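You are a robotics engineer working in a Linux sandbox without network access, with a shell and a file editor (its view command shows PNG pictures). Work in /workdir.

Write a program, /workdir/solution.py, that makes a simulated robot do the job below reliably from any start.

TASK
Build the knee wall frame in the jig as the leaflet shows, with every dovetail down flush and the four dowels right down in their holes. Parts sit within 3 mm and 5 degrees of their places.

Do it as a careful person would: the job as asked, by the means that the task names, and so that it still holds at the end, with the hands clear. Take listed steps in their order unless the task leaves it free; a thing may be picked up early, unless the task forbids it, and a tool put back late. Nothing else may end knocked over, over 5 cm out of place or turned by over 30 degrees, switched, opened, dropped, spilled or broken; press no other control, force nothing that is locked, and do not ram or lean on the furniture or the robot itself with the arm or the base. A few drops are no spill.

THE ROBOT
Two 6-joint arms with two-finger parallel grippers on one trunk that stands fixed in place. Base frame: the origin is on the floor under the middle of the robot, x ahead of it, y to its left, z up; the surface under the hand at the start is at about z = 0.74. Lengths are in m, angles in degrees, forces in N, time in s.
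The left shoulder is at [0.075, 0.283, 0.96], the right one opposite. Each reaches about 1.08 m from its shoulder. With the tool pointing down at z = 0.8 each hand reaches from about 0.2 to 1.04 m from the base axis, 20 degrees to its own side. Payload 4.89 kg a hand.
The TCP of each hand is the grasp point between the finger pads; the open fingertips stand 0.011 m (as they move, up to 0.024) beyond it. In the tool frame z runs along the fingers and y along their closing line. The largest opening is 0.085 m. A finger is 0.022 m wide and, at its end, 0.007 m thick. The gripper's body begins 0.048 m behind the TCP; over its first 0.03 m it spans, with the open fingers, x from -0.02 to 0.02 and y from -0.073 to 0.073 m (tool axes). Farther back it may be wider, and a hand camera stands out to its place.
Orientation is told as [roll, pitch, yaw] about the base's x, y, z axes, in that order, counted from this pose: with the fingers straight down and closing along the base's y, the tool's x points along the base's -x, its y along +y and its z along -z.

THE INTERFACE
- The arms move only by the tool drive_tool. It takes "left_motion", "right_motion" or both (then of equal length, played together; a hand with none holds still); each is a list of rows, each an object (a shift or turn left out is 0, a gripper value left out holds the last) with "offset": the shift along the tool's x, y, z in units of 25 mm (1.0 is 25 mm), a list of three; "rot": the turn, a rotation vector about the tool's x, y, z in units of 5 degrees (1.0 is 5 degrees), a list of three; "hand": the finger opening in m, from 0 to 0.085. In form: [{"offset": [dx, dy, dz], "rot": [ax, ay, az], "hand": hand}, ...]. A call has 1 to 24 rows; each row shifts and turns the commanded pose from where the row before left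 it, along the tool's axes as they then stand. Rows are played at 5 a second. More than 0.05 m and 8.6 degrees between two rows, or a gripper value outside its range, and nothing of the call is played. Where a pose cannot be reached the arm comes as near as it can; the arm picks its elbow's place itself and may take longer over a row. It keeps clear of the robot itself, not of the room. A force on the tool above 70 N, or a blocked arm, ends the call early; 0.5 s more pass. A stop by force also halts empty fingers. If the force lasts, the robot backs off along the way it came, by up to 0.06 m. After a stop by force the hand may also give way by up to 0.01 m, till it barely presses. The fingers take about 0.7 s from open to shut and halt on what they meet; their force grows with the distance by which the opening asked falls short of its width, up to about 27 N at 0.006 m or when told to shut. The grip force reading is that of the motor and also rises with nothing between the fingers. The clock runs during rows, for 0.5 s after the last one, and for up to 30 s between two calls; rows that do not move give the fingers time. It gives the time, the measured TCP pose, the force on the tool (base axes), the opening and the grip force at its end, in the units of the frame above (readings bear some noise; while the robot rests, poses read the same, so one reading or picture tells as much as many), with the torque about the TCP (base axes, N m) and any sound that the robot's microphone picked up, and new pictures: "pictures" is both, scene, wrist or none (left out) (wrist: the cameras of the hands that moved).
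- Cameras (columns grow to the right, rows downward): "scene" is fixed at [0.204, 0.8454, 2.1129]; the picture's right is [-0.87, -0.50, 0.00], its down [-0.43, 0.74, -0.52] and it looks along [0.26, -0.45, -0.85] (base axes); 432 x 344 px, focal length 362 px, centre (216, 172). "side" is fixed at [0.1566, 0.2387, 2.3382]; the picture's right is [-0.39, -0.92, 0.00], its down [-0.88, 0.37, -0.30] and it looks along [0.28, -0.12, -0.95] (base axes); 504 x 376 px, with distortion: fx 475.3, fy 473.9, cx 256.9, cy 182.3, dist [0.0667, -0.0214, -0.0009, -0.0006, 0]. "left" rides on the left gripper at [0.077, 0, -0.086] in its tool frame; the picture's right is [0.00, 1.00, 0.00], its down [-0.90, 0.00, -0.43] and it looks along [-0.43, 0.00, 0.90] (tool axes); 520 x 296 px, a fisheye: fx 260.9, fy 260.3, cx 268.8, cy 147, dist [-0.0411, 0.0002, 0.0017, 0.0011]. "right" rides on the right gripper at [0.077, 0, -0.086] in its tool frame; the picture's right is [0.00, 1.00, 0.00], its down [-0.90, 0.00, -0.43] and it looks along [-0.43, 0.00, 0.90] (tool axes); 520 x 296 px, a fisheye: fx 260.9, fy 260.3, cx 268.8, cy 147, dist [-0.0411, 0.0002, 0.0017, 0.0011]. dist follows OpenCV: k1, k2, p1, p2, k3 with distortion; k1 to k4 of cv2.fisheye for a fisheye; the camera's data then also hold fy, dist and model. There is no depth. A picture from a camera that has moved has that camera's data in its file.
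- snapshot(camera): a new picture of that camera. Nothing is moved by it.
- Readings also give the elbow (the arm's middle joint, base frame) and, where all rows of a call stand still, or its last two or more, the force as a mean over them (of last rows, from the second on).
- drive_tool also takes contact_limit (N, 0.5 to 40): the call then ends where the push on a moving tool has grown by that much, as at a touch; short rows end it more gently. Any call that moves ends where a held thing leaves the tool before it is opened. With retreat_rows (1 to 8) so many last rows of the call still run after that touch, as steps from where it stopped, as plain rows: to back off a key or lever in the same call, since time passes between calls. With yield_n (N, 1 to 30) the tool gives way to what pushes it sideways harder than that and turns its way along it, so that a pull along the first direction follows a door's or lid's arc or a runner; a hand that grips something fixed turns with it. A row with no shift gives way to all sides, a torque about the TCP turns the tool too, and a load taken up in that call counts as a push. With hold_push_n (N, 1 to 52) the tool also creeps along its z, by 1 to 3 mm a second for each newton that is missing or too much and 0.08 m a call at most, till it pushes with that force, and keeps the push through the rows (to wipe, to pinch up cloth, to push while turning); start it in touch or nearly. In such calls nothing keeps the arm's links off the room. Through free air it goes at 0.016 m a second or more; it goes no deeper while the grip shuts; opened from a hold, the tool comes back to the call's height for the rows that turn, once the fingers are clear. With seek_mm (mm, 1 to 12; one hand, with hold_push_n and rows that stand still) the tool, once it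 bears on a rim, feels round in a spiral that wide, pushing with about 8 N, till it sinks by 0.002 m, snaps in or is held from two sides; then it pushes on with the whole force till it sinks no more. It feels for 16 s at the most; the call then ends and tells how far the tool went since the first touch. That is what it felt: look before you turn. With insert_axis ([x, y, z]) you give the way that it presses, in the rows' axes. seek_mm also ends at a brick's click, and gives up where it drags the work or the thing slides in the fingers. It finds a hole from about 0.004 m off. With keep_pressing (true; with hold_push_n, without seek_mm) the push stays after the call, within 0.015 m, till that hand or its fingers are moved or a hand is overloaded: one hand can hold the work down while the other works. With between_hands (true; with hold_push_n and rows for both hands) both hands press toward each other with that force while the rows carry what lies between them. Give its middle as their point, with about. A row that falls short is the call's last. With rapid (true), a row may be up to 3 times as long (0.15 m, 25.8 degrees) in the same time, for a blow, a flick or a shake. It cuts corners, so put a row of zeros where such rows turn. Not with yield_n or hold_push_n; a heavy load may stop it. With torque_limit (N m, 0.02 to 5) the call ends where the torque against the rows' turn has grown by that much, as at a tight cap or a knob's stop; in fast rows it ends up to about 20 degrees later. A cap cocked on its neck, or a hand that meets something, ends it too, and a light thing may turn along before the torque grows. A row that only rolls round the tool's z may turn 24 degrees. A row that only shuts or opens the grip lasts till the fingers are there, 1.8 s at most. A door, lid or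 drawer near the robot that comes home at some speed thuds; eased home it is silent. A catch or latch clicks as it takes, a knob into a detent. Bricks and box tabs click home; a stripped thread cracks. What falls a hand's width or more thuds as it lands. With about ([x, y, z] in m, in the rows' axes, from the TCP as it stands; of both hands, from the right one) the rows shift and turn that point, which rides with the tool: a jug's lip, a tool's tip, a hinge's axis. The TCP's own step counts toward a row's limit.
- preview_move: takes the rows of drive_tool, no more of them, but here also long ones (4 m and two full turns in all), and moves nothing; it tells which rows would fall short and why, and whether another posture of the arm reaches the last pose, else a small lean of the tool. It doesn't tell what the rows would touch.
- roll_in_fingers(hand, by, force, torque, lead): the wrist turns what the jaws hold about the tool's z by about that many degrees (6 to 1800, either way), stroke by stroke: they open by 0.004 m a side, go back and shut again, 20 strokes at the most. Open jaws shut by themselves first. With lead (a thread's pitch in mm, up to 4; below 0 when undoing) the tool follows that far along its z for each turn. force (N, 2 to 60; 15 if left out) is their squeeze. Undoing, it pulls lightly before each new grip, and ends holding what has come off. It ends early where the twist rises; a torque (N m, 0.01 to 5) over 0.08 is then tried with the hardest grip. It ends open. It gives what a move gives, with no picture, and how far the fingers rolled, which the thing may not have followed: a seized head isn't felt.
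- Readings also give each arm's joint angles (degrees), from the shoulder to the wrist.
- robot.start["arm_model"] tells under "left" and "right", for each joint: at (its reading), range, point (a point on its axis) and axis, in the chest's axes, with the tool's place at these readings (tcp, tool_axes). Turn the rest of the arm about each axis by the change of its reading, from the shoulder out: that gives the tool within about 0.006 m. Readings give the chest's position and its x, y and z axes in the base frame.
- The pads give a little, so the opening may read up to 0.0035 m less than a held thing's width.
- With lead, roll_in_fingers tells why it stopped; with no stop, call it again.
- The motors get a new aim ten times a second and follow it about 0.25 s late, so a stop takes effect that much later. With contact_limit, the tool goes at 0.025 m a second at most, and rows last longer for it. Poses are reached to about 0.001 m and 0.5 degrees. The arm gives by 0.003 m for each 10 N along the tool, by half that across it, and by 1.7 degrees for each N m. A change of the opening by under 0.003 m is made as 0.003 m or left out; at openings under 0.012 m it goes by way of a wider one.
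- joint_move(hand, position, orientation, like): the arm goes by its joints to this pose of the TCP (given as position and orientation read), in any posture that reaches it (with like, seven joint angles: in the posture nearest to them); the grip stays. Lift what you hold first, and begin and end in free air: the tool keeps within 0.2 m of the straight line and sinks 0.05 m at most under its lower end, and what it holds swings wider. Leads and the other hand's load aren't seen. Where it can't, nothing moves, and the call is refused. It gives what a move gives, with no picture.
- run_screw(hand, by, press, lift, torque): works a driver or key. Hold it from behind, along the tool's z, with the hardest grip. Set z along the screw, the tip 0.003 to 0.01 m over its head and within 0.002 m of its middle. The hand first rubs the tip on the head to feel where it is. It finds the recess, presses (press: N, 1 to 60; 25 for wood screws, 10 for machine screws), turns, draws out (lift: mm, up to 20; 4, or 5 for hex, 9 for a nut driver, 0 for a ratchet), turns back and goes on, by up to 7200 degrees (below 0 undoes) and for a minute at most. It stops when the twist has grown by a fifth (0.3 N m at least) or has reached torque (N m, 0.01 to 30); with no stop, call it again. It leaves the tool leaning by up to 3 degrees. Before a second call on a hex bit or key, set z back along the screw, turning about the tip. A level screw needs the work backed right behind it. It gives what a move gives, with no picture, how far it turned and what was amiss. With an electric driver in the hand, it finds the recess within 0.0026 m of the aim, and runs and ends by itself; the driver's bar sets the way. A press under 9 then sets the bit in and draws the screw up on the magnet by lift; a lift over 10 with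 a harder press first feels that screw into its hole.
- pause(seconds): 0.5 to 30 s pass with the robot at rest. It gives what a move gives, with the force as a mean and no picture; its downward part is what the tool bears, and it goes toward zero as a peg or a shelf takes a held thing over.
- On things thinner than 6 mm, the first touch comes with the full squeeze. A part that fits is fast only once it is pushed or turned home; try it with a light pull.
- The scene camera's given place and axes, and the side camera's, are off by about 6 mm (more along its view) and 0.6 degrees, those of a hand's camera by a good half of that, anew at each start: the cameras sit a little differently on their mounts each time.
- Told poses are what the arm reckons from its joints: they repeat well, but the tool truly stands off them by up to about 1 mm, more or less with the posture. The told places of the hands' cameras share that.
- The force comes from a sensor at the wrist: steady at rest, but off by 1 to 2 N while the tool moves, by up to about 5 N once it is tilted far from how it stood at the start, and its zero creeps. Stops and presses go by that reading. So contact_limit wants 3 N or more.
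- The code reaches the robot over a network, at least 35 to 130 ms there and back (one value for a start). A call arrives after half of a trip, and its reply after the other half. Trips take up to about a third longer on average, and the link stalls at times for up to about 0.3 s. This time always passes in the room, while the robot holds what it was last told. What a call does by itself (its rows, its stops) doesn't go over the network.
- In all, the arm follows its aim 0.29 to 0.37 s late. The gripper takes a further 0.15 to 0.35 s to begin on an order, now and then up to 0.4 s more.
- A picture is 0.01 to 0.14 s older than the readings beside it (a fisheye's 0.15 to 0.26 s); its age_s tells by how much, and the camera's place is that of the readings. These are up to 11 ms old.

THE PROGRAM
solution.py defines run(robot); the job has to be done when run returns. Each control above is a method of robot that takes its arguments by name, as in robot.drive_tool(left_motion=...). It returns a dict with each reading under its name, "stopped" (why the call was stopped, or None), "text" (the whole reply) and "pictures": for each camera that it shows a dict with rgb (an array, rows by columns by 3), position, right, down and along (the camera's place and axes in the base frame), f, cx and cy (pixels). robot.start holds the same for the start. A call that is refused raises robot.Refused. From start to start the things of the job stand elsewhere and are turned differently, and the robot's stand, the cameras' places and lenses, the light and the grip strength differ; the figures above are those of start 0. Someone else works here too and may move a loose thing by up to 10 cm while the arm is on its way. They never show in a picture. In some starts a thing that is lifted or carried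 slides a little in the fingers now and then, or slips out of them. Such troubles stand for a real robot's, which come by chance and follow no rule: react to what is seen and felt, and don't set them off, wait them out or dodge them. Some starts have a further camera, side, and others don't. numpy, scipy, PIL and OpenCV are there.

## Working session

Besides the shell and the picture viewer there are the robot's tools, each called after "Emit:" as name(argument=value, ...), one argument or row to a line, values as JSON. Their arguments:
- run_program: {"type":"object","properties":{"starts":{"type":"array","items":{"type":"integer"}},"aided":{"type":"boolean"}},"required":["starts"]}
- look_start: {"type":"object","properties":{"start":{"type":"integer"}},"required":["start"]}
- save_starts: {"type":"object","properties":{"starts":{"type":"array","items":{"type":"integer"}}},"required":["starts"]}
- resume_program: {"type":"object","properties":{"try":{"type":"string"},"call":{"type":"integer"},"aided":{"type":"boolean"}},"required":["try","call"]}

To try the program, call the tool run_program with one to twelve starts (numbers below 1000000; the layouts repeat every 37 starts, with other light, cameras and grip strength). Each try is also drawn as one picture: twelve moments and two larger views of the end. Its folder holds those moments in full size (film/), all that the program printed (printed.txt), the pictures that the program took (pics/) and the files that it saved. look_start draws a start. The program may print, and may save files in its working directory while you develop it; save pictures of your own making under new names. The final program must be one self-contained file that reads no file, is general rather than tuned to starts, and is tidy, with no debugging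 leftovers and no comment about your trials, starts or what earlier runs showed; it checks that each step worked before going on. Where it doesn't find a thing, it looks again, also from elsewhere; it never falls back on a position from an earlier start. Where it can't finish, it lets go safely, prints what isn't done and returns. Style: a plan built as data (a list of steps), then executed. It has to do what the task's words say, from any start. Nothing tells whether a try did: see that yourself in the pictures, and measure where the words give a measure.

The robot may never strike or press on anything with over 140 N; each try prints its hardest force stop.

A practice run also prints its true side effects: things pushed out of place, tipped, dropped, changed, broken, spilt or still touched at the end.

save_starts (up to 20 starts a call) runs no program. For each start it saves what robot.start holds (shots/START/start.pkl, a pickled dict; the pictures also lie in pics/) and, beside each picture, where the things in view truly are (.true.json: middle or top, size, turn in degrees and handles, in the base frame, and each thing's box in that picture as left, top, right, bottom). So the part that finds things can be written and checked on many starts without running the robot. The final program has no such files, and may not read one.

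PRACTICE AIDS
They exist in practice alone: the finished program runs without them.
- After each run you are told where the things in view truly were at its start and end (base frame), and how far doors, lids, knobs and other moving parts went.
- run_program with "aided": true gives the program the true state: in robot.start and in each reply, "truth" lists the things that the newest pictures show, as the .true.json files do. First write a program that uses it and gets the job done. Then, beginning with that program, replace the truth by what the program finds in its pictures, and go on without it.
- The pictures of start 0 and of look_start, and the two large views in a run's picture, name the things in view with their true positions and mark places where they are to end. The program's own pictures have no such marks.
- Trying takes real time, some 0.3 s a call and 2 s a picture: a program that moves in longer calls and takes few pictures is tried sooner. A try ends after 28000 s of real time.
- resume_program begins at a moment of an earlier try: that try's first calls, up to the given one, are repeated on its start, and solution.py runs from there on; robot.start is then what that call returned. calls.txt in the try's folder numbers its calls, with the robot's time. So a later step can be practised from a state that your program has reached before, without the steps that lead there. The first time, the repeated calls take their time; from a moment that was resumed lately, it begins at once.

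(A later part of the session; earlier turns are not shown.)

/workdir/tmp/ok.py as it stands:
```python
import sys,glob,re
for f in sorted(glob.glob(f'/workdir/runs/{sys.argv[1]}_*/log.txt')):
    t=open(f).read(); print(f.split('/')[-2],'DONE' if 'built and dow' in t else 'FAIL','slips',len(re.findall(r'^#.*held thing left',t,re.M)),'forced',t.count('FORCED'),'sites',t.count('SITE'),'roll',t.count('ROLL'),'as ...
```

```bash
cd /workdir; python3 tmp/ok.py 022; grep -n -v '^#[0-9]* pic' runs/022_start129/log.txt | sed -n '22,75p' | cut -c1-900; echo; grep -c . tmp/ct0b.txt tmp/ct1b.txt; grep -h 'FAIL\|W ' tmp/ct0b.txt tmp/ct1b.txt
```

```text
022_start113 DONE slips 0 forced 0 sites 1 roll 0 aside 0 slide 0 ['cpu 42']
022_start124 DONE slips 1 forced 0 sites 2 roll 1 aside 0 slide 0 ['cpu 46']
022_start125 DONE slips 0 forced 0 sites 1 roll 0 aside 0 slide 0 ['cpu 36']
022_start126 DONE slips 1 forced 0 sites 2 roll 0 aside 0 slide 0 ['cpu 38']
022_start127 DONE slips 0 forced 0 sites 0 roll 0 aside 0 slide 0 ['cpu 36']
022_start128 DONE slips 0 forced 0 sites 0 roll 0 aside 0 slide 0 ['cpu 40']
022_start129 FAIL slips 1 forced 0 sites 10 roll 0 aside 0 slide 1 ['cpu 165']
022_start130 DONE slips 0 forced 0 sites 1 roll 0 aside 0 slide 0 ['cpu 46']
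022_start131 DONE slips 0 forced 0 sites 0 roll 0 aside 0 slide 0 ['cpu 35']
022_start132 FAIL slips 2 forced 0 sites 20 roll 0 aside 1 slide 0 ['cpu 74']
022_start133 DONE slips 0 forced 0 sites 0 roll 0 aside 0 slide 0 ['cpu 36']
022_start134 DONE slips 0 forced 0 sites 0 roll 0 aside 0 slide 0 ['cpu 32']
34:#34 l t69 n8 [797.7 340.0 1112.9] [-0.3 0.2 0.0] F[-0.8 0.2 -0.7] T[0.00 -0.11 -0.01] g85.1  
36:#36 l t72 n8 [788.8 600.0 1107.4] [-0.2 4.9 -0.1] F[-0.4 0.7 0.2] T[-0.07 -0.06 -0.01] g85.1  
38:#38 l t75 n6 [693.2 450.4 1042.3] [0.0 20.0 -0.1] F[-0.4 1.6 -0.1] T[-0.23 -0.05 0.00] g85.1  
40:#40 l t78 n9 [501.1 679.7 1117.7] [0.1 15.1 0.0] F[-0.5 1.3 0.1] T[-0.15 -0.10 0.00] g85.1  
42:#42 l t82 n9 [463.6 399.3 1113.4] [0.0 19.9 0.2] F[-1.2 2.2 0.2] T[-0.27 -0.18 0.03] g85.1  
44:#44 l t86 n13 [620.3 502.0 1046.4] [0.2 15.0 89.8] F[-0.1 0.5 -0.2] T[-0.06 -0.07 0.00] g85.1  
46:#46 l t89 n9 [441.0 317.7 907.3] [0.0 5.0 90.0] F[0.6 0.2 -0.2] T[-0.01 0.07 -0.02] g85.1  
48:#48 l t91 n3 [441.6 320.1 930.4] [0.0 5.0 90.0] F[-0.7 0.3 1.1] T[-0.03 -0.09 0.01] g85.1  
49:#49 l t97 n24 [440.6 333.4 907.3] [0.0 5.2 -89.9] F[0.0 1.3 -0.4] T[-0.18 0.02 0.01] g85.1  
50:#50 l t98 n1 [440.6 333.5 907.5] [0.0 5.2 -89.8] F[-0.5 0.8 -0.6] T[-0.12 -0.04 -0.02] g85.1  
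52:#52 l t100 n3 [440.3 331.4 929.7] [0.0 5.2 -89.8] F[-0.5 1.0 -0.5] T[-0.11 -0.06 -0.07] g85.1  
53:#53 l t103 n11 [803.8 334.2 908.3] [0.1 5.0 -89.8] F[-0.5 0.9 0.2] T[-0.13 -0.05 0.01] g85.1  
55:#55 l t105 n3 [803.5 332.0 929.6] [0.2 5.0 -89.8] F[0.7 1.5 0.3] T[-0.23 0.13 0.02] g85.1  
56:#56 l t110 n24 [803.2 318.7 907.8] [0.4 5.2 89.7] F[-0.3 1.3 0.6] T[-0.18 -0.06 -0.01] g85.1  
57:#57 l t111 n1 [803.2 318.8 907.9] [0.4 5.1 89.6] F[0.1 1.0 0.4] T[-0.15 0.00 -0.01] g85.1  
59:   calib [625.2 149.5 815.0][-0.0 -0.0 -0.0] [0.94 0.93] ['[1.53 -2.40 -6.97 -0.32 -0.20 -0.07]', '[4.09 3.75 6.16 -0.14 -0.39 -0.49]']
60:   calib [624.9 149.4 815.0][0.0 -0.0 -0.0] [0.87 0.83] ['[1.57 -1.84 -4.00 -0.17 -0.18 -0.09]', '[3.75 4.40 8.17 0.05 -0.34 -0.50]']
61:   stock wall [657.6 461.6 803.0][-0.0 0.0 174.8][0.95 0.99]; wall [643.8 -150.4 803.0][-0.0 -0.0 -2.3][0.96 0.99]; jamb [579.5 540.2 803.0][0.0 -0.0 0.2][0.98 1.00]; jamb [610.2 -304.4 803.0][-0.0 -0.0 1.1][1.00 0.99]; end s[581.4 -227.7 803.0][0.0 0.0 -179.5][0.94 0.99]; end s[562.3 646.2 803.0][-0.0 0.0 176.5][1.00 1.00]; hatch[519.0 764.3 803.0][0.0 0.0 -175.9][1.00 0.98]; hatch[927.3 -293.5 803.0][-0.0 -0.0 52.1][1.00 0.96]; noggi[739.6 -403.7 803.0][0.0 0.0 165.3][0.97 0.98]; noggi[684.1 747.6 803.0][0.0 -0.0 55.8][0.97 0.99]; jack [579.2 -404.7 803.0][0.0 0.0 101.6][0.96 0.95]; jack [834.9 570.6 803.0][0.0 -0.0 12.8][0.93 0.98]; dowel[894.7 -47.4 810.0][0.0 0.0 0.0][0.97 1.00]; dowel[894.6 -2.6 810.0][0.0 0.0 0.0][0.95 0.98]; dowel[894.6 42.4 810.0][0.0 0.0 0.0][0.95 1.00]; dowel[894.2 86.8 810.0][-0.0 -0.0 0.0][0.99 1.00]
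62:== wall plate at (+0.181, +0.000) in the jig
63:   route wall  left cost 45 open 0.049 grip [-0.0 0.0 -12.0][180.0 0.0 -0.0] grasp [657.6 461.6 791.0][0.0 -0.0 -5.2] seat [805.9 149.4 815.0][-0.0 -0.0 90.0]
64:#59 l t133 n3 [803.0 320.1 930.1] [0.4 5.1 89.6] F[0.1 1.2 -0.1] T[-0.16 0.01 -0.02] g85.1  
65:#60 l t136 n14 [657.0 461.4 929.9] [-0.1 -0.3 -4.8] F[1.1 0.7 -0.4] T[-0.09 0.15 0.00] g49.3  
67:   fit  wall plate moved [-0.45 -0.28 0.00 0.00 0.00 -0.05] sup [1.00 1.00] [658.1 461.8 803.0][-0.0 0.0 174.8] 
68:#62 l t139 n6 [657.9 461.5 835.9] [-0.1 -0.2 -5.3] F[0.1 0.9 0.6] T[-0.13 0.02 -0.02] g49.3  
69:#63 l t142 n10 [658.1 461.7 791.5] [0.3 0.0 -5.3] F[-0.4 -0.1 0.3] T[0.03 -0.07 0.01] g49.3 {'contact_limit': 8} 
70:#64 l t144 n2 [658.0 461.5 791.4] [0.2 0.0 -5.3] F[-1.2 0.8 1.2] T[-0.13 -0.08 -0.01] g38.1  
72:   held Solid moved [-0.8 -0.8 -0.6 0.0 -0.4 0.1] sup [0.97 0.99] [658.9 462.2 802.5][-0.2 -0.4 174.8] tool [-0.8 0.8 -11.1][-180.0 0.4 -0.1]
73:   fit held wall plate moved [0.43 0.02 -0.00 -0.00 0.00 -0.04] sup [0.97 0.99] [658.5 462.2 803.0][-0.0 0.0 174.8] tool [-0.4 0.8 -11.6][-179.8 -0.0 -0.1]
74:#66 l t147 n5 [658.0 461.5 821.2] [0.2 0.1 -5.3] F[-0.1 0.8 -4.9] T[-0.12 0.00 0.00] g38.1  
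75:#67 l t148 n5 [658.3 461.9 888.0] [0.1 -0.2 -5.3] F[0.4 0.5 -0.3] T[-0.08 0.08 0.00] g0.0  stopped in row 5 (left hand): the held thing left the tool; the commanded pose is now the measured one
76:!! Setback: the left arm was stopped: stopped in row 5 (left hand): the held thing left the tool; the commanded pose is now the measured one.
77:#68 l t149 n2 [658.3 461.9 887.9] [0.1 -0.2 -5.3] F[0.1 0.9 0.5] T[-0.13 0.03 0.01] g0.0  
78:#69 l t151 n2 [658.3 461.9 887.9] [0.1 -0.2 -5.3] F[0.4 0.6 0.3] T[-0.08 0.07 0.00] g48.6  
79:== wall plate at (+0.181, +0.000) in the jig
80:   SITE [658.3 461.9 887.9]
81:#70 l t152 n4 [658.3 461.7 930.1] [0.1 -0.2 -5.3] F[-0.5 0.5 0.3] T[-0.06 -0.06 -0.02] g48.6  
82:#71 l t157 n21 [692.8 482.2 1019.9] [0.2 -0.1 -149.8] F[-0.3 0.7 -0.3] T[-0.11 -0.02 0.00] g85.1  
84:#73 l t160 n8 [664.8 502.1 1020.8] [-0.1 0.4 -100.0] F[-0.5 0.8 0.0] T[-0.11 -0.05 -0.02] g85.1  
86:#75 l t163 n8 [632.6 492.5 1019.7] [-0.2 0.1 -50.3] F[-0.2 1.7 0.6] T[-0.22 -0.03 0.00] g85.1  
88:#77 l t167 n8 [618.1 462.0 1020.3] [0.1 -0.4 0.4] F[0.4 2.1 0.3] T[-0.29 0.07 0.01] g85.1  
90:#79 l t170 n8 [632.7 430.7 1020.1] [-0.1 0.1 50.1] F[-0.9 1.2 0.4] T[-0.15 -0.12 -0.01] g85.1  
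92:#81 l t173 n8 [665.6 422.9 1019.5] [0.1 0.1 100.0] F[-0.1 1.4 0.1] T[-0.17 0.02 0.02] g85.1  
94:#83 l t176 n8 [693.1 441.8 1020.1] [0.0 0.0 149.8] F[-0.2 1.0 0.2] T[-0.15 -0.03 -0.01] g85.1  
96:   found wall [661.3 504.2 801.3][32.5 -0.0 176.6][0.85 0.99] unknown [] missing []
97:   truth {('wall plate', (0.66, 0.488, 0.775), 176.0, 33)}
98:   SLIDE
99:   route wall  left cost 187 open 0.043 grip [228.0 0.0 -0.0][180.0 0.0 -0.0] grasp [888.9 490.6 801.2][-32.5 0.0 -3.4] seat [659.9 481.0 816.1][32.3 3.5 171.0]
100:#85 l t191 n22 [892.5 566.3 918.4] [-32.3 0.3 -3.0] F[0.9 0.0 -0.3] T[-0.02 0.08 -0.12] g43.5  
102:#87 l t194 n6 [891.0 514.6 839.6] [-32.7 -0.2 -3.1] F[0.0 0.7 -0.3] T[-0.12 -0.02 -0.04] g43.5  
103:#88 l t197 n11 [888.5 490.4 801.7] [-32.3 0.1 -3.6] F[0.6 1.3 -0.1] T[-0.16 0.04 -0.12] g43.5 {'contact_limit': 15} 
104:#89 l t199 n2 [888.6 490.6 802.8] [-32.5 0.2 -3.8] F[0.9 0.4 2.0] T[-0.18 0.05 -0.13] g38.1  
105:#90 l t202 n13 [884.5 445.5 832.8] [-32.2 -3.0 -9.2] F[-0.3 0.9 -3.7] T[-0.05 -0.23 -0.26] g38.1 {'contact_limit': 15} 
106:#91 l t203 n2 [884.6 446.0 832.8] [-32.1 -3.0 -9.2] F[0.2 2.9 -1.0] T[-0.10 -0.06 -0.02] g44.2  
107:#92 l t205 n7 [886.5 477.1 883.1] [-32.2 -3.0 -9.2] F[1.1 -0.2 -0.5] T[-0.06 0.08 -0.15] g43.5  

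tmp/ct0b.txt:456
tmp/ct1b.txt:432
22 s0 k11 jack /end -263 -447 -34 -10 90 -156 | W FAIL jack /end -263 -447 -34 -10 90 -156 | 0s
98 s6 k1 wall /side -6 301 -26 43 -0 2 | slide slide slide slide slide slide slide slide slide slide FAIL loop | 543s
99 s6 k1 wall /side -5 256 -13 42 -1 -169 | slide slide slide slide slide slide slide slide slide slide FAIL loop | 422s
109 s6 k6 noggi 253 -175 13 30 -0 90 | W FAIL noggi 253 -175 13 30 -0 90 | 0s
224 s14 k0 wall /side 55 332 -37 0 0 0 | W FAIL wall /side 55 332 -37 0 0 0 | 19s
373 s22 k10 jack /end 125 123 -25 -90 47 179 | W FAIL jack /end 125 123 -25 -90 47 179 | 1s
392 s24 k4 jamb  -3 -261 11 -0 -4 180 | W slide | 3s
486 s30 k3 end s/down -7 312 -12 0 0 -175 | move_ roll_ slide slide slide slide slide slide slide slide FAIL loop | 302s
38 s3 k3 end s/side 108 229 -25 0 0 61 | slide slide slide slide slide slide slide slide slide slide FAIL loop | 532s
39 s3 k3 end s/side -43 503 -37 0 0 -13 | W FAIL end s/side -43 503 -37 0 0 -13 | 76s
150 s9 k11 jack /side -111 -158 -14 2 38 1 | W FAIL jack /side -111 -158 -14 2 38 1 | 1s
151 s9 k11 jack /end -265 -470 -34 0 -90 0 | W FAIL jack /end -265 -470 -34 0 -90 0 | 0s
213 s13 k10 jack /end 271 427 -38 -90 45 158 | W FAIL jack /end 271 427 -38 -90 45 158 | 0s
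245 s15 k10 jack /end 270 236 -34 0 90 22 | W FAIL jack /end 270 236 -34 0 90 22 | 0s
264 s17 k4 jamb /side -16 -139 16 -0 9 -2 | W FAIL jamb /side -16 -139 16 -0 9 -2 | 45s
276 s17 k10 jack /end 67 175 -8 0 61 153 | W slide | 1s
291 s19 k1 wall /side -114 0 -14 -35 -0 -90 | slide slide slide slide slide slide slide slide slide slide FAIL loop | 457s
293 s19 k2 end s/side 23 -347 -37 0 0 13 | slide slide slide slide slide slide slide slide slide slide FAIL loop | 535s
308 s19 k10 jack  280 416 -11 0 45 -11 | W FAIL jack  280 416 -11 0 45 -11 | 0s
437 s27 k10 jack /end 326 636 -34 0 -90 -114 | W FAIL jack /end 326 636 -34 0 -90 -114 | 0s
558 s35 k7 noggi -54 570 -12 0 0 -6 | W move_* | 1s
564 s35 k10 jack /end 290 414 -34 -0 -90 92 | W FAIL jack /end 290 414 -34 -0 -90 92 | 1s
```

```bash
cd /workdir; f=runs/022_start132/log.txt; grep -n '==\|!!\|SITE\|found\|truth\|ROLL\|ASIDE\|SLIDE' $f | cut -c1-330 | head -60
```

```text
62:== wall plate at (+0.181, +0.000) in the jig
88:== wall plate at (-0.181, +0.000) in the jig
113:== end stud at (+0.000, -0.221) in the jig
142:== end stud at (+0.000, +0.221) in the jig
168:== jamb stud at (+0.000, -0.101) in the jig
195:== jamb stud at (+0.000, +0.101) in the jig
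223:== nogging at (+0.000, -0.161) in the jig
238:!! Setback: the right arm was stopped: stopped in row 5 (right hand): the held thing left the tool; the commanded pose is now the measured one.
241:== nogging at (+0.000, -0.161) in the jig
242:   SITE [979.4 -331.8 889.5]
259:   found noggi[972.5 -352.6 803.0][-0.0 -0.0 75.0][1.00 1.00] unknown [] missing []
287:== nogging at (+0.000, +0.161) in the jig
313:== hatch rail at (+0.088, +0.000) in the jig
342:== hatch rail at (-0.088, +0.000) in the jig
368:== jack stud at (+0.135, +0.000) in the jig
393:== jack stud at (-0.135, +0.000) in the jig
421:== dowel at (-0.189, -0.161) in the jig
444:== dowel at (+0.189, -0.161) in the jig
466:== dowel at (+0.189, +0.161) in the jig
490:== dowel at (-0.189, +0.161) in the jig
501:!! Setback: the left arm was stopped: stopped in row 8 (left hand): the held thing left the tool; the commanded pose is now the measured one.
504:== dowel at (-0.189, +0.161) in the jig
508:   SITE [873.5 118.6 924.2]
523:   found dowel/lying[885.4 96.2 752.0][-0.0 -0.0 -149.1][1.00 0.98] unknown [] missing []
524:   truth {('locating d', (0.885, 0.098, 0.746), -59.0, 90)}
525:   ASIDE
542:   SITE [800.3 309.5 754.4]
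558:   found dowel/lying[800.8 308.5 752.0][0.0 0.0 165.3][1.00 1.00] unknown [] missing []
559:   truth {('locating d', (0.801, 0.31, 0.746), -105.0, 90)}
582:!! Setback: the dowel is not seen in its place.
583:== dowel at (-0.189, +0.161) in the jig
587:   SITE [435.9 160.8 857.9]
602:   found  unknown [] missing ['dowel']
603:   truth {('locating d', (0.194, 0.212, 0.006), -19.0, 90)}
604:   SITE [545.0 179.5 815.0]
620:   found  unknown [] missing ['dowel']
621:   SITE [545.0 -180.5 815.0]
637:   found  unknown [] missing ['dowel']
638:   SITE [545.0 519.5 815.0]
656:   found  unknown [] missing ['dowel']
657:   SITE [845.0 179.4 815.0]
673:   found  unknown [] missing ['dowel']
674:   SITE [845.0 -180.6 815.0]
690:   found  unknown [] missing ['dowel']
691:   SITE [845.0 519.4 815.0]
707:   found  unknown [] missing ['dowel']
708:   SITE [544.9 -520.5 815.0]
725:   found  unknown [] missing ['dowel']
726:   SITE [844.9 -520.6 815.0]
741:   found  unknown [] missing ['dowel']
742:!! Setback: no dowel is to be seen.
743:== dowel at (-0.189, +0.161) in the jig
744:   SITE [545.0 -180.5 815.0]
758:   found  unknown [] missing ['dowel']
759:   SITE [545.0 179.5 815.0]
773:   found  unknown [] missing ['dowel']
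774:   SITE [845.0 -180.6 815.0]
788:   found  unknown [] missing ['dowel']
789:   SITE [845.0 179.4 815.0]
803:   found  unknown [] missing ['dowel']
```

```bash
cd /workdir; sed -n '559,587p' runs/022_start132/log.txt | cut -c1-300; echo; sed -n '107,135p' runs/022_start129/log.txt | grep -v ' pic ' | cut -c1-260; cat tmp/rp.py
```

```text
   truth {('locating d', (0.801, 0.31, 0.746), -105.0, 90)}
   route dowel/lying left cost 25 open 0.028 grip [12.7 0.0 15.5][180.0 -45.0 0.0] grasp [767.4 317.3 766.0][-0.0 -45.0 -14.7] seat [436.0 160.5 840.0][0.0 0.0 180.0]
#420 l t900 n24 [671.9 341.4 864.3] [-0.3 -45.1 -14.5] F[0.6 2.2 0.3] T[-0.23 0.11 -0.23] g27.5  
#421 pic left 
   fit  dowel moved [0.16 -0.93 -0.00 -0.00 -0.00 0.14] sup [0.99 0.99] [800.8 309.5 752.0][-0.0 -0.0 165.5] 
#422 l t903 n6 [736.7 326.5 798.0] [0.1 -45.2 -14.3] F[-0.2 2.5 0.2] T[-0.26 0.04 -0.23] g27.5  
#423 l t906 n11 [767.0 318.5 766.2] [0.5 -44.7 -15.1] F[-0.1 2.2 0.2] T[-0.24 0.04 -0.19] g27.5 {'contact_limit': 8} 
#424 l t907 n2 [767.0 318.5 766.2] [0.5 -44.7 -15.1] F[-0.2 2.3 0.1] T[-0.24 0.02 -0.20] g11.5  
#425 l t909 n5 [767.5 318.3 796.2] [0.5 -44.7 -15.1] F[0.3 2.4 -0.3] T[-0.26 0.03 -0.26] g11.5  
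#426 l t911 n6 [766.4 318.4 881.5] [-0.1 -44.6 -14.7] F[0.6 2.6 -0.9] T[-0.30 0.01 -0.28] g11.5  
#427 l t914 n14 [457.1 288.9 921.3] [0.3 44.9 0.2] F[-0.7 -0.1 -1.2] T[0.04 0.04 -0.04] g11.5  
#428 pic left [('locat', [0.436, 0.289, 0.886], -11.0, 177)]
   held Dowel moved [4.7 0.4 -21.9 -0.0 -10.9 -0.0] sup [0.99 0.94] [432.5 288.6 896.6][-0.2 -10.4 -180.0] tool [0.2 -0.4 34.9][180.0 -34.4 -0.0]
   fit  Hole moved [-0.38 -0.77 -0.00 -0.00 0.00 -0.00] sup [0.99 0.99] [436.4 161.2 815.0][0.0 0.0 180.0] 
#429 l t918 n8 [455.6 161.6 918.3] [0.2 34.6 0.1] F[-0.6 0.0 -1.0] T[0.04 0.01 -0.03] g11.5  
#430 l t919 n2 [456.3 160.9 917.4] [-0.3 34.3 -0.2] F[-0.7 -0.2 -0.5] T[0.05 -0.05 -0.04] g11.5  
#431 l t922 n19 [456.2 160.9 887.3] [-0.3 34.3 -0.2] F[-0.7 -0.7 -0.5] T[0.12 -0.05 -0.08] g11.5 {'contact_limit': 9} stopped in row 13 (left hand): the force on the tool changed by as much as was asked; the commanded pose now lies on the row's line, as far along as the tool got
#432 l t924 n9 [455.7 160.9 886.6] [-0.3 34.3 -0.2] F[-0.5 -0.1 -0.6] T[0.05 -0.04 -0.04] g11.5 {'contact_limit': 9} stopped in row 3 (left hand): the force on the tool changed by as much as was asked; the commanded pose now lies on the row's line, as far along as the tool got
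#433 l t925 n2 [455.6 160.9 886.8] [-0.3 34.3 -0.2] F[-0.5 -0.2 -0.3] T[0.05 -0.04 -0.04] g27.5  
#434 l t928 n9 [535.2 161.7 1002.0] [-0.3 34.3 -0.2] F[-0.9 -0.6 -0.8] T[0.09 -0.05 -0.10] g27.5  
#435 l t930 n6 [396.2 160.8 930.6] [0.1 0.1 0.1] F[0.4 -0.3 -0.2] T[0.06 0.04 -0.02] g84.8  
#436 pic left 
   fit  dowel moved [0.01 0.27 -0.09 0.00 -0.00 0.00] sup [0.03 0.34] [436.4 161.0 841.9][0.0 0.0 180.0] 
!! Setback: the dowel is not seen in its place.
== dowel at (-0.189, +0.161) in the jig
#437 l t932 n2 [396.3 160.2 929.5] [0.1 0.1 0.1] F[-0.1 0.0 -0.3] T[0.01 -0.02 -0.02] g84.8  
#438 pic left 
   fit  dowel moved [0.04 -0.03 0.67 0.00 0.00 0.00] sup [0.03 0.55] [436.0 160.4 843.7][-0.0 -0.0 -0.0] 
   SITE [435.9 160.8 857.9]

#92 l t205 n7 [886.5 477.1 883.1] [-32.2 -3.0 -9.2] F[1.1 -0.2 -0.5] T[-0.06 0.08 -0.15] g43.5  
   SITE [659.9 481.0 816.1]
#93 l t207 n4 [887.8 502.4 929.9] [-32.2 -3.0 -9.2] F[0.0 0.6 -0.7] T[-0.16 -0.03 -0.07] g43.5  
#94 l t212 n21 [695.2 500.9 1019.3] [0.2 0.3 -150.0] F[0.9 0.9 0.1] T[-0.10 0.14 -0.01] g84.8  
#96 l t215 n8 [667.1 520.4 1019.5] [-0.3 0.0 -100.0] F[0.0 0.4 -0.3] T[-0.06 0.00 0.00] g84.8  
#98 l t218 n8 [634.0 511.5 1020.5] [0.0 -0.2 -50.0] F[0.6 0.6 -0.5] T[-0.10 0.09 -0.02] g84.8  
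#100 l t221 n8 [619.4 481.5 1019.4] [0.0 0.2 -0.2] F[0.5 1.4 0.4] T[-0.19 0.07 -0.01] g84.8  
#102 l t225 n8 [634.5 450.2 1020.2] [-0.2 0.0 50.0] F[-0.5 1.8 0.3] T[-0.27 -0.05 -0.02] g84.8  
#104 l t228 n8 [666.8 441.8 1020.8] [0.1 0.0 100.2] F[-0.2 1.9 0.4] T[-0.28 -0.02 0.00] g84.8  
#106 l t231 n8 [694.8 460.8 1020.1] [-0.1 -0.1 150.2] F[0.3 1.2 0.2] T[-0.17 0.04 -0.02] g84.8  
   found wall /side[662.7 483.2 778.0][0.0 -0.0 -5.3][0.91 0.97] unknown [] missing []
   truth {('wall plate', (0.662, 0.484, 0.759), 175.0, 90)}
!! Setback: there is no way to take the wall plate from where it lies.
== wall plate at (+0.181, +0.000) in the jig
   SITE [662.7 483.2 778.0]
#108 l t256 n24 [695.7 485.5 1019.9] [-0.2 -0.1 -25.3] F[0.0 -0.1 0.6] T[0.03 0.00 0.00] g84.8  
#109 l t260 n18 [696.8 503.6 1020.1] [0.0 0.0 -149.9] F[-0.5 0.0 0.1] T[-0.02 -0.05 -0.02] g84.8  
#111 l t263 n8 [670.0 522.3 1020.3] [0.1 0.4 -100.0] F[0.8 0.6 -0.1] T[-0.09 0.14 0.00] g84.8  
#113 l t266 n8 [636.5 514.2 1019.9] [-0.2 -0.2 -50.1] F[0.2 0.7 0.3] T[-0.10 0.03 -0.03] g84.8  
import pickle,glob,re,numpy as np
from PIL import Image
def load(run):
    d=f'/workdir/runs/{run}'
    st,rec=pickle.load(open(d+'/rec.pkl','rb'))
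    files=sorted([f for f in glob.glob(d+'/pics/*.png') if not f.split('/')[-1].startswith('000')],key=lambda f:int(f.split('/')[-1].split('_')[0]))
    k=0
    for r in rec:
        if isinstance(r,dict):
            for h,p in r['pictures'].items():
                assert files[k].endswith(h+'.png'),(files[k],h)
                p['file']=files[k]; k+=1
    return st,rec
def pic(r):
    h,p=list(r['pictures'].items())[0]
    p['rgb']=np.array(Image.open(p['file']).convert('RGB')); return h,p
if __name__=='__main__':
    import sys
    from mont import mont
    st,rec=load(sys.argv[1])
    mont([pic(rec[int(n)-1])[1]['file'] for n in sys.argv[4:]],'/workdir/tmp/m.png',int(sys.argv[2]),float(sys.argv[3]),0)
```

View /workdir/runs/022_start129/film.png

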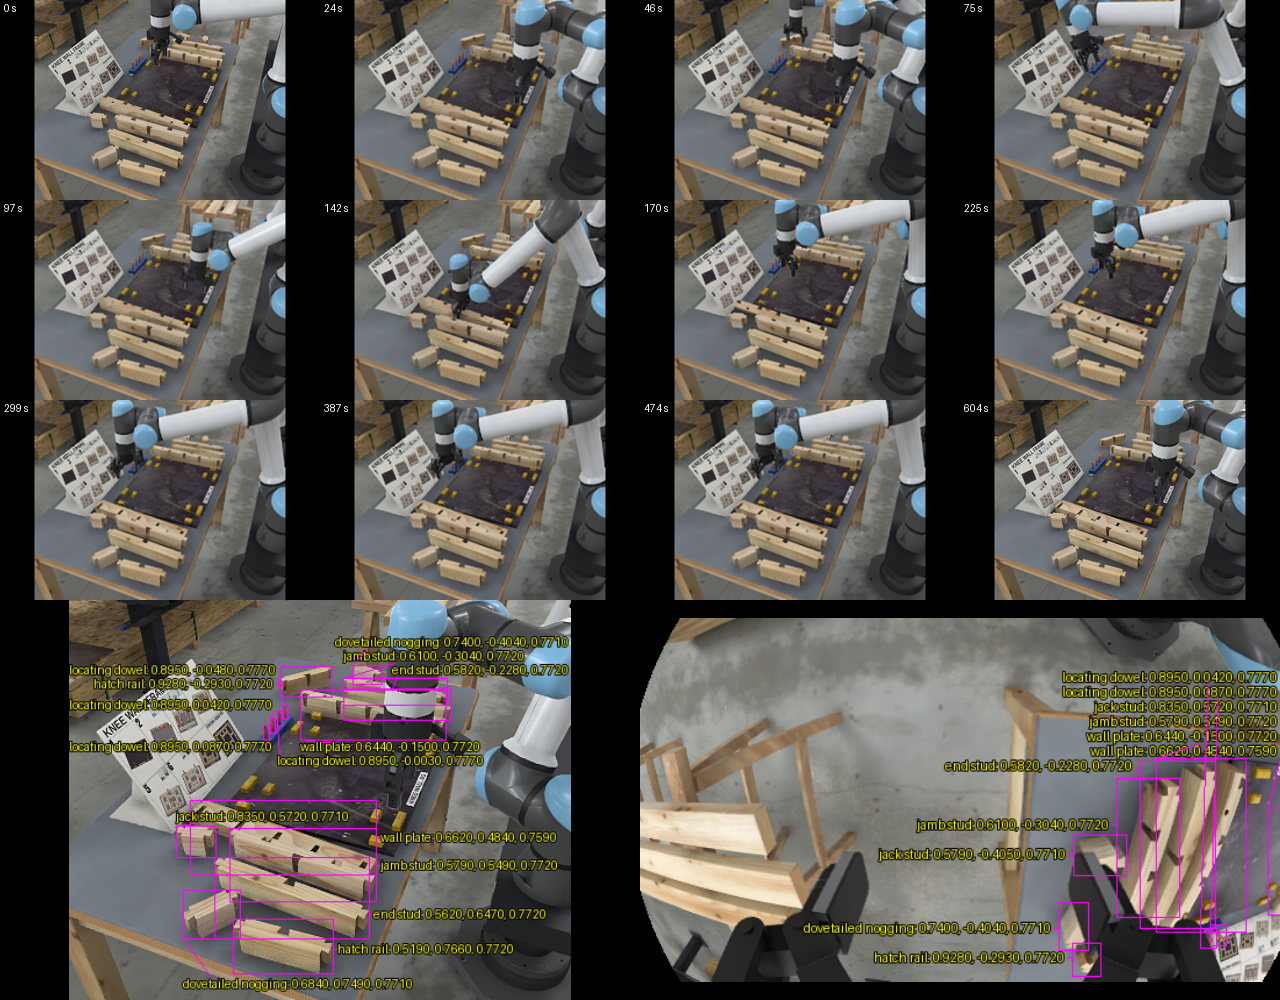

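```bash
cd /workdir; cat src/b_vis.py | sed -n '1,330p'
```

```text
# ---------------------------------------------------------------- pictures

@dataclass(eq=False)
class Camera:
    """What is learnt about a hand camera: the error of its mount and the colour it gives the table."""
    mount: np.ndarray
    grey: np.ndarray


class View:
    """One picture of a hand camera, with the tool's pose at that moment."""

    def __init__(self, camera, picture, tool, opening):
        self.camera, self.lens, self.tool, self.rgb = camera, picture, tool, picture["rgb"]
        axes = np.array([picture["right"], picture["down"], picture["along"]]).T
        self.told = compose(Rotation.from_matrix(axes).as_matrix(), picture["position"])
        self.field = np.zeros(self.rgb.shape[:2], np.uint8)
        cv2.circle(self.field, (round(picture["cx"]), round(picture["cy"])), round(1.04 * picture["f"]), 1, -1)
        self.field[[0, 1, -2, -1]] = self.field[:, [0, 1, -2, -1]] = 0
        self.clear = self.field & ~self._fingers(opening)

    def _fingers(self, opening):
        tip, pad = fingertip_reach(opening), opening / 2
        finger = [(0.013, pad - 0.003, tip + 0.002), (0.013, pad + 0.010, tip + 0.002),
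                  (0.016, pad + 0.015, tip - 0.035), (0.016, pad - 0.003, tip - 0.045)]
        links = [(0.02, pad - 0.001, tip - 0.04), (0.02, pad + 0.034, tip - 0.039),
                 (0.02, 0.075, -0.08), (0.02, 0.006, -0.07)]
        palm = [(0.023, 0, -0.044), (0.023, 0.04, -0.044), (0.023, 0.04, -0.07), (0.023, 0, -0.07)]
        mask = np.zeros_like(self.field)
        for hull, side in product((finger, links, palm), (1, -1)):
            corners = [(k * x, side * y, z) for x, y, z in hull for k in (1, -1)]
            pixels = self.project(apply(inverse(self.pose) @ self.tool, corners))
            cv2.fillConvexPoly(mask, cv2.convexHull(pixels.astype(np.int32)), 1)
        return mask

    @property
    def pose(self):
        return self.told @ self.camera.mount

    @cached_property
    def image(self):
        """The picture in units of the table's grey. Where bright wood is clipped, its blue tells the rest."""
        image = self.rgb / self.camera.grey
        lost = np.maximum(image[..., 2:] * (1.43, 1.23, 1) - image, 0)
        return (image + lost * ramp(self.rgb.astype(float), 240, 254)).astype(np.float32)

    def project(self, points):
        """Pixel indices (column, row) of points in the camera's frame."""
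        lens = self.lens
        radius = np.hypot(points[..., 0], points[..., 1]) + 1e-12
        angle = np.minimum(np.arctan2(radius, points[..., 2]), 1.4)
        scale = angle * np.polyval([*lens["dist"][::-1], 1], angle ** 2) / radius
        return np.stack([lens["cx"] - 0.5 + lens["f"] * scale * points[..., 0],
                         lens["cy"] - 0.5 + lens["fy"] * scale * points[..., 1]], axis=-1).astype(np.float32)

    def shows(self, pixels, held=False):
        """Which of a grid of pixels are in clear view; for a held thing, also those near the fingers."""
        return cv2.remap(self.field if held else self.clear, pixels, None, cv2.INTER_NEAREST) > 0

    def look_at(self, points, raw=False):
        """The colour at a grid of points in the base frame, and which of them are in clear view."""
        pixels = self.project(apply(inverse(self.pose), points))
        return cv2.remap(self.rgb if raw else self.image, pixels, None, cv2.INTER_LINEAR), self.shows(pixels)


def table_grey(views):
    grid = Grid((0.7, 0), (0.4, 0.65), 0.01)
    colours = np.vstack([colour[seen] for colour, seen in (view.look_at(grid.at(TABLE), raw=True) for view in views)])
    warmth = colours[:, 0] / (colours[:, 2] + 1e-3)
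    cool = colours[warmth < np.median(warmth)]
    low, high = np.percentile(cool[:, 1], (60, 85))
    return np.median(cool[(cool[:, 1] >= low) & (cool[:, 1] <= high)], axis=0)


# ---------------------------------------------------------------- fitting shapes to edges

@dataclass
class Match:
    """How far (in pixels) the edges in a picture lie from those of a thing, and what moves them."""
    offset: np.ndarray
    weight: np.ndarray
    found: np.ndarray
    crosswise: np.ndarray
    by_thing: np.ndarray
    by_camera: np.ndarray


def step_height(drop, shape, held):
    """How strong an edge is. A timber's flanks, and its top under the hand, lie in shade: there any change counts."""
    shaded = isinstance(shape, Bar if held else Solid)
    return np.linalg.norm(drop, axis=-1) * 0.7 if shaded else drop @ shape.colour


def match_edges(view, image, camera, thing, reach, held):
    """Looks across each of the thing's edges for the strongest step within reach pixels."""
    shape, relative = thing.shape, inverse(camera) @ thing.pose
    edges = shape.edges(inverse(relative)[:3, 3])
    rotation, focal = relative[:3, :3], view.lens["f"]
    points = apply(relative, edges.points)
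    pixels = view.project(points)
    seen = view.shows(pixels[None], held)[0]
    if seen.sum() < 4:
        return None
    points, pixels, rays = points[seen], pixels[seen], unit(points[seen])
    normal = unit(np.cross(rays, edges.along[seen] @ rotation.T))
    normal *= np.sign(np.sum(normal * (edges.outward[seen] @ rotation.T), axis=1))[:, None]
    across = view.project(rays + normal / focal) - pixels
    along = view.project(rays + np.cross(normal, rays) / focal) - pixels
    steps = np.arange(-reach - 1, reach + 1.01, 0.25, dtype=np.float32)
    lines = pixels[:, None] + steps[:, None] * across[:, None]
    profile = sum(cv2.remap(image, lines + k * along[:, None], None, cv2.INTER_CUBIC) for k in (-1, 0, 1)) / 3
    drop = step_height(profile[:, :-6] - profile[:, 6:], shape, held)
    peak = np.clip(drop.argmax(axis=1), 1, drop.shape[1] - 2)
    before, top, after = (drop[np.arange(len(peak)), peak + k] for k in (-1, 0, 1))
    found = (top > shape.contrast) & (top >= before) & (top >= after)
    offset = steps[3:-3][peak] + 0.125 * np.clip((before - after) / (before - 2 * top + after - 1e-9), -1, 1)
    gain = normal * focal / np.linalg.norm(points, axis=1)[:, None]
    own = gain @ rotation
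    return Match(offset, edges.weight[seen], found, edges.crosswise[seen],
                 np.c_[own, np.radians(np.cross(edges.points[seen], own))],
                 -np.c_[gain, np.radians(np.cross(points, gain))])


def fit(views, things, reaches=(6, 4, 3, 2, 2), calibrate=False, held=False):
    """Moves the things, and with calibrate the camera mounts, until their edges lie on those seen.

    Each thing's support is then the share of its edges that the pictures bear out.
    """
    cameras = list(dict.fromkeys(view.camera for view in views))
    wobble = (3e-4,) * 3 + (0.04,) * 3 if len(views) > 1 else (1e-6,) * 6
    mount = (0.004, 0.004, 0.007) + (0.5,) * 3 if calibrate else (1e-6,) * 6
    slack = np.array([thing.slack for thing in things] + [wobble] * len(views) + [mount] * len(cameras))
    twists = np.zeros(slack.shape)
    poses, mounts = [thing.pose for thing in things], [camera.mount for camera in cameras]
    images = [view.image for view in views]
    for reach in reaches:
        normal, gradient = np.diag(slack.ravel() ** -2.0), -(twists / slack ** 2).ravel()
        tally = np.zeros((len(things), 2, 2))
        for (v, view), (t, thing) in product(enumerate(views, len(things)), enumerate(things)):
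            match = match_edges(view, images[v - len(things)], view.pose @ twisted(twists[v]), thing, reach, held)
            if match is None:
                continue
            blocks = (t, v, len(things) + len(views) + cameras.index(view.camera))
            columns = np.concatenate([6 * block + np.arange(6) for block in blocks])
            jacobian = np.hstack([match.by_thing, match.by_camera, match.by_camera])
            scale = reach / 4
            weight = match.weight * match.found / (scale ** 2 + match.offset ** 2)
            normal[np.ix_(columns, columns)] += jacobian.T @ (jacobian * weight[:, None])
            gradient[columns] += jacobian.T @ (weight * match.offset)
            near = match.found & (np.abs(match.offset) < 0.6 * reach)
            np.add.at(tally[t], match.crosswise.astype(int), np.c_[match.weight * near, match.weight])
        twists += np.linalg.solve(normal, gradient).reshape(-1, 6)
        for thing, start, twist, counts in zip(things, poses, twists, tally):
            thing.pose = start @ twisted(twist)
            thing.support = (counts[:, 0] + 0.15) / (counts[:, 1] + 0.3)
        for camera, start, twist in zip(cameras, mounts, twists[-len(cameras):]):
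            camera.mount = start @ twisted(twist)


def scan(views, thing, poses, straddle, held=False):
    """Puts the thing at the one of many poses at which its edges show best."""
    poses, scores = np.array(poses), np.zeros((len(poses), 2, 2))
    for view in views:
        image = cv2.GaussianBlur(view.image, (0, 0), 1.5)
        edges = thing.shape.edges(apply(inverse(thing.pose), view.pose[:3, 3]))
        groups = np.c_[edges.crosswise, ~edges.crosswise] * edges.weight[:, None]
        for first in range(0, len(poses), 1000):
            relative = inverse(view.pose) @ poses[first:first + 1000]
            inner, outer = (view.project((edges.points + k * straddle * edges.outward) @ relative[:, :3, :3].mT
                                         + relative[:, None, :3, 3]) for k in (-1, 1))
            seen = view.shows(outer, held)
            drop = cv2.remap(image, inner, None, cv2.INTER_LINEAR) - cv2.remap(image, outer, None, cv2.INTER_LINEAR)
            strength = np.tanh(step_height(drop, thing.shape, held) / 0.3) * seen
            scores[first:first + 1000] += np.dstack([strength @ groups, seen @ groups])
    thing.pose = poses[np.sum(scores[..., 0] / (scores[..., 1] + 3), axis=1).argmax()]


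def find_held(view, shape, grip):
    """The part between the pads: where it was, else slid, else tipped. None if it cannot be made out."""
    def search(pitch, shifts, slack):
        held = Thing(shape, view.tool @ pose(pitch=pitch) @ grip, slack)
        scan([view], held, held.pose @ shifts, 0.0012, held=True)
        fit([view], [held], held=True)
        return held

    play, free = min(shape.length / 2 + 0.006, 0.03), (0.003, 0.0005, 0.003, 0.3, 3, 0.3)
    slack = (0.0002, 0.0005, 0.003, 0.3, 0.3, 0.3) if shape.kind is DOWEL else free
    found = [(search(0, [pose(y=aside) for aside in np.linspace(-0.002, 0.002, 9)], slack), 0)]
    if min(found[-1][0].support) < 0.7:
        found.append((search(0, [pose(z=rise) for rise in np.arange(-0.032, 0.024, 0.0005)], slack), 0.03))
    if min(found[-1][0].support) < 0.7:
        most = 100 if isinstance(shape, Solid) else 40
        shifts = np.array([pose(x, 0, z) for x, z in product(np.arange(-play, play, 0.002), np.arange(-0.03, 0.02, 0.002))])
        found += [(search(pitch, shifts, free), 0.15) for pitch in range(-most, most + 1, 4)]
    held, _ = max(found, key=lambda entry: np.mean(entry[0].support) - entry[1])
    return held if min(held.support) > 0.4 else None


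def find_hole(view, seat):
    """The dowel's seat, moved onto the hole that is seen there."""
    hole = Thing(HOLE, raised(seat, HOLE_DEPTH - DOWEL_LENGTH), (0.003, 0.003) + (1e-5,) * 4)
    fit([view], [hole], (5, 3, 2, 2))
    return raised(hole.pose, DOWEL_LENGTH - HOLE_DEPTH) if min(hole.support) > 0.6 else seat


# ---------------------------------------------------------------- searching the table

class Grid:
    """A level raster over the table: rows run along y, columns along x."""

    def __init__(self, middle, half_size, cell=0.002):
        self.cell, self.corner = cell, np.subtract(middle, half_size)
        self.xy = np.dstack(np.meshgrid(*(np.arange(0, 2 * half, cell) for half in half_size))) + self.corner

    def at(self, z):
        return np.dstack([self.xy, np.full(self.xy.shape[:2], z)]).astype(np.float32)

    def fill(self, layer, corners, value):
        cv2.fillPoly(layer, [np.round((corners[:, :2] - self.corner) / self.cell).astype(np.int32)], value)

    def mean(self, layer, corners):
        mask = np.zeros(layer.shape, np.uint8)
        self.fill(mask, corners, 1)
        return cv2.mean(layer, mask)[0]


def woodiness(colour):
    return ramp(colour[..., 0] - 0.4 * colour[..., 2], 0.7, 1.05)


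def yellowness(colour):
    return ramp((colour[..., 1] - colour[..., 2]) / (colour[..., 1] + 0.2), 0.3, 0.45)


def orangeness(colour):
    return ramp((colour[..., 0] - colour[..., 1]) / (colour[..., 0] + 0.4), 0.15, 0.22)


def evidence(views, points, quality):
    """A colour quality at a grid of points, one layer for each view; not a number where unseen."""
    return np.array([np.where(seen, quality(colour), np.nan) for colour, seen in
                     (view.look_at(points) for view in views)], np.float32)


def agreed(layers):
    """What the views that see a point agree on, but for one in many: only a surface at that very point passes."""
    ranked = np.sort(layers, axis=0)
    return np.nan_to_num(np.where(np.isfinite(layers).sum(axis=0) > 4, ranked[1], ranked[0]))


def averaged(layers):
    return np.nansum(layers, axis=0) / (np.isfinite(layers).sum(axis=0) + 0.3)


def find_jig(views):
    grid = Grid((0.65, 0), (0.5, 0.7), 0.004)
    yellow = averaged(evidence(views, grid.at(BOARD + 0.018), yellowness)).astype(np.float32)
    stencil, best = Grid((0, 0), (0.362, 0.362), grid.cell), (0.4, None)
    for yaw in range(-44, 45, 2):
        kernel = np.zeros(stencil.xy.shape[:2], np.float32)
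        for outline in JIG.outlines:
            stencil.fill(kernel, apply(pose(yaw=yaw), np.pad(outline, ((0, 0), (0, 1)))), 1)
        _, score, _, (column, row) = cv2.minMaxLoc(cv2.filter2D(yellow, -1, kernel / kernel.sum()))
        if score > best[0]:
            best = score, Thing(JIG, pose(*grid.xy[row, column], FRAME_TOP, yaw=yaw))
    return best[1]


def find_leaflet(views, jig):
    """Looks for the leaflet in the strip of table behind the jig."""
    places = product(np.arange(0.24, 0.44, 0.008), np.arange(-0.1, 0.45, 0.008), range(-12, 13, 3))
    poses = [jig.pose @ pose(x, y, TABLE - FRAME_TOP, yaw=yaw) for x, y, yaw in places]
    leaflet = Thing(LEAFLET, poses[0])
    scan(views, leaflet, poses, 0.006)
    fit(views, [leaflet])
    return leaflet


def bar_scores(layer, cell, length, width):
    """For each cell, how well a bar along x with its middle there explains the layer."""
    def band(long, wide, dx=0.0, dy=0.0):
        size = tuple(2 * round(side / cell / 2 - 0.5) + 1 for side in (long, wide))
        return np.roll(cv2.blur(layer, size), (round(dy / cell), round(dx / cell)), axis=(0, 1))

    inside = np.minimum(*(band(length / 2 - 0.015, width - 0.01, k * (length / 4 - 0.008)) for k in (1, -1)))
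    tips = sum(band(0.01, 0.014, k * (length / 2 - 0.008)) - band(0.01, 0.014, k * (length / 2 + 0.007))
               for k in (1, -1))
    sides = sum(band(length - 0.03, 0.006, 0, k * (width / 2 + 0.005)) for k in (1, -1))
    return 0.6 * inside + 0.2 * tips - 0.35 * sides


def find_bars(grid, layer, length, width=WIDTH):
    """Yields (score, x, y, yaw) of the best places for a bar of this size, the best first."""
    rows, columns = np.nonzero(cv2.erode(layer, np.ones((7, 7))) > 0.5)
    if not len(rows):
        return []
    found = []
    for yaw in np.arange(0, 180, np.clip(0.8 / length, 1.5, 6)):
        turn = cv2.getRotationMatrix2D((0, 0), yaw, 1)
        cells = np.c_[columns, rows] @ turn[:, :2].T
        turn[:, 2] = 40 - cells.min(axis=0)
        size = np.ptp(cells, axis=0).astype(int) + 80
        scores = bar_scores(cv2.warpAffine(layer, turn, tuple(size)), grid.cell, length, width)
        peaks = np.argwhere((scores > 0.5) & (scores == cv2.dilate(scores, np.ones((15, 15)))))
        places = (peaks[:, ::-1] - turn[:, 2]) @ turn[:, :2] * grid.cell + grid.corner
        found += [(scores[tuple(peak)], *place, yaw) for peak, place in zip(peaks, places)]
    return sorted(found, reverse=True)


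def socket_pattern(views, thing):
    """How much darker the places of the thing's sockets are than those where it should have none."""
    places = list(product({x for x, _ in thing.shape.sockets} | {0}, (1, -1)))
    if thing.shape is END_STUD:
        places += product((-0.088, 0.088), (1, -1))
    patch = np.array(list(product((-0.004, 0, 0.004), (0.009, 0.012), (0,))))
    points = np.array([apply(thing.pose, patch * (1, side, 1) + (x, 0, 0)) for x, side in places], np.float32)
    light = averaged(evidence(views, points, lambda colour: colour[..., 0]))
    light, cut = light.mean(axis=1), np.array([place in thing.shape.sockets for place in places])
    if not cut.any():
        return 1.0
    return float(np.mean(light[~cut]) + np.min(light[~cut])) / 2 - np.mean(light[cut])


def find_timbers(views, grid, wanted, known):
    """Timbers of the wanted shapes that stand upright on the table."""
    top, timbers = TABLE + HEIGHT, []
    layer = agreed(evidence(views, grid.at(top), woodiness))
    for thing in known:
```

```bash
cd /workdir/tmp; python3 rp.py 022_start132 1 2.4 428; grep -n 'def find_held' -A42 ../src/b_vis.py
```

```text
180:def find_held(view, shape, grip):
181-    """The part between the pads: where it was, else slid, else tipped. None if it cannot be made out."""
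182-    def search(pitch, shifts, slack):
183-        held = Thing(shape, view.tool @ pose(pitch=pitch) @ grip, slack)
184-        scan([view], held, held.pose @ shifts, 0.0012, held=True)
185-        fit([view], [held], held=True)
186-        return held
187-
188-    play, free = min(shape.length / 2 + 0.006, 0.03), (0.003, 0.0005, 0.003, 0.3, 3, 0.3)
189-    slack = (0.0002, 0.0005, 0.003, 0.3, 0.3, 0.3) if shape.kind is DOWEL else free
190-    found = [(search(0, [pose(y=aside) for aside in np.linspace(-0.002, 0.002, 9)], slack), 0)]
191-    if min(found[-1][0].support) < 0.7:
192-        found.append((search(0, [pose(z=rise) for rise in np.arange(-0.032, 0.024, 0.0005)], slack), 0.03))
193-    if min(found[-1][0].support) < 0.7:
194-        most = 100 if isinstance(shape, Solid) else 40
195-        shifts = np.array([pose(x, 0, z) for x, z in product(np.arange(-play, play, 0.002), np.arange(-0.03, 0.02, 0.002))])
196-        found += [(search(pitch, shifts, free), 0.15) for pitch in range(-most, most + 1, 4)]
197-    held, _ = max(found, key=lambda entry: np.mean(entry[0].support) - entry[1])
198-    return held if min(held.support) > 0.4 else None
199-
200-
201-def find_hole(view, seat):
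202-    """The dowel's seat, moved onto the hole that is seen there."""
203-    hole = Thing(HOLE, raised(seat, HOLE_DEPTH - DOWEL_LENGTH), (0.003, 0.003) + (1e-5,) * 4)
204-    fit([view], [hole], (5, 3, 2, 2))
205-    return raised(hole.pose, DOWEL_LENGTH - HOLE_DEPTH) if min(hole.support) > 0.6 else seat
206-
207-
208-# ---------------------------------------------------------------- searching the table
209-
210-class Grid:
211-    """A level raster over the table: rows run along y, columns along x."""
212-
213-    def __init__(self, middle, half_size, cell=0.002):
214-        self.cell, self.corner = cell, np.subtract(middle, half_size)
215-        self.xy = np.dstack(np.meshgrid(*(np.arange(0, 2 * half, cell) for half in half_size))) + self.corner
216-
217-    def at(self, z):
218-        return np.dstack([self.xy, np.full(self.xy.shape[:2], z)]).astype(np.float32)
219-
220-    def fill(self, layer, corners, value):
221-        cv2.fillPoly(layer, [np.round((corners[:, :2] - self.corner) / self.cell).astype(np.int32)], value)
222-
```

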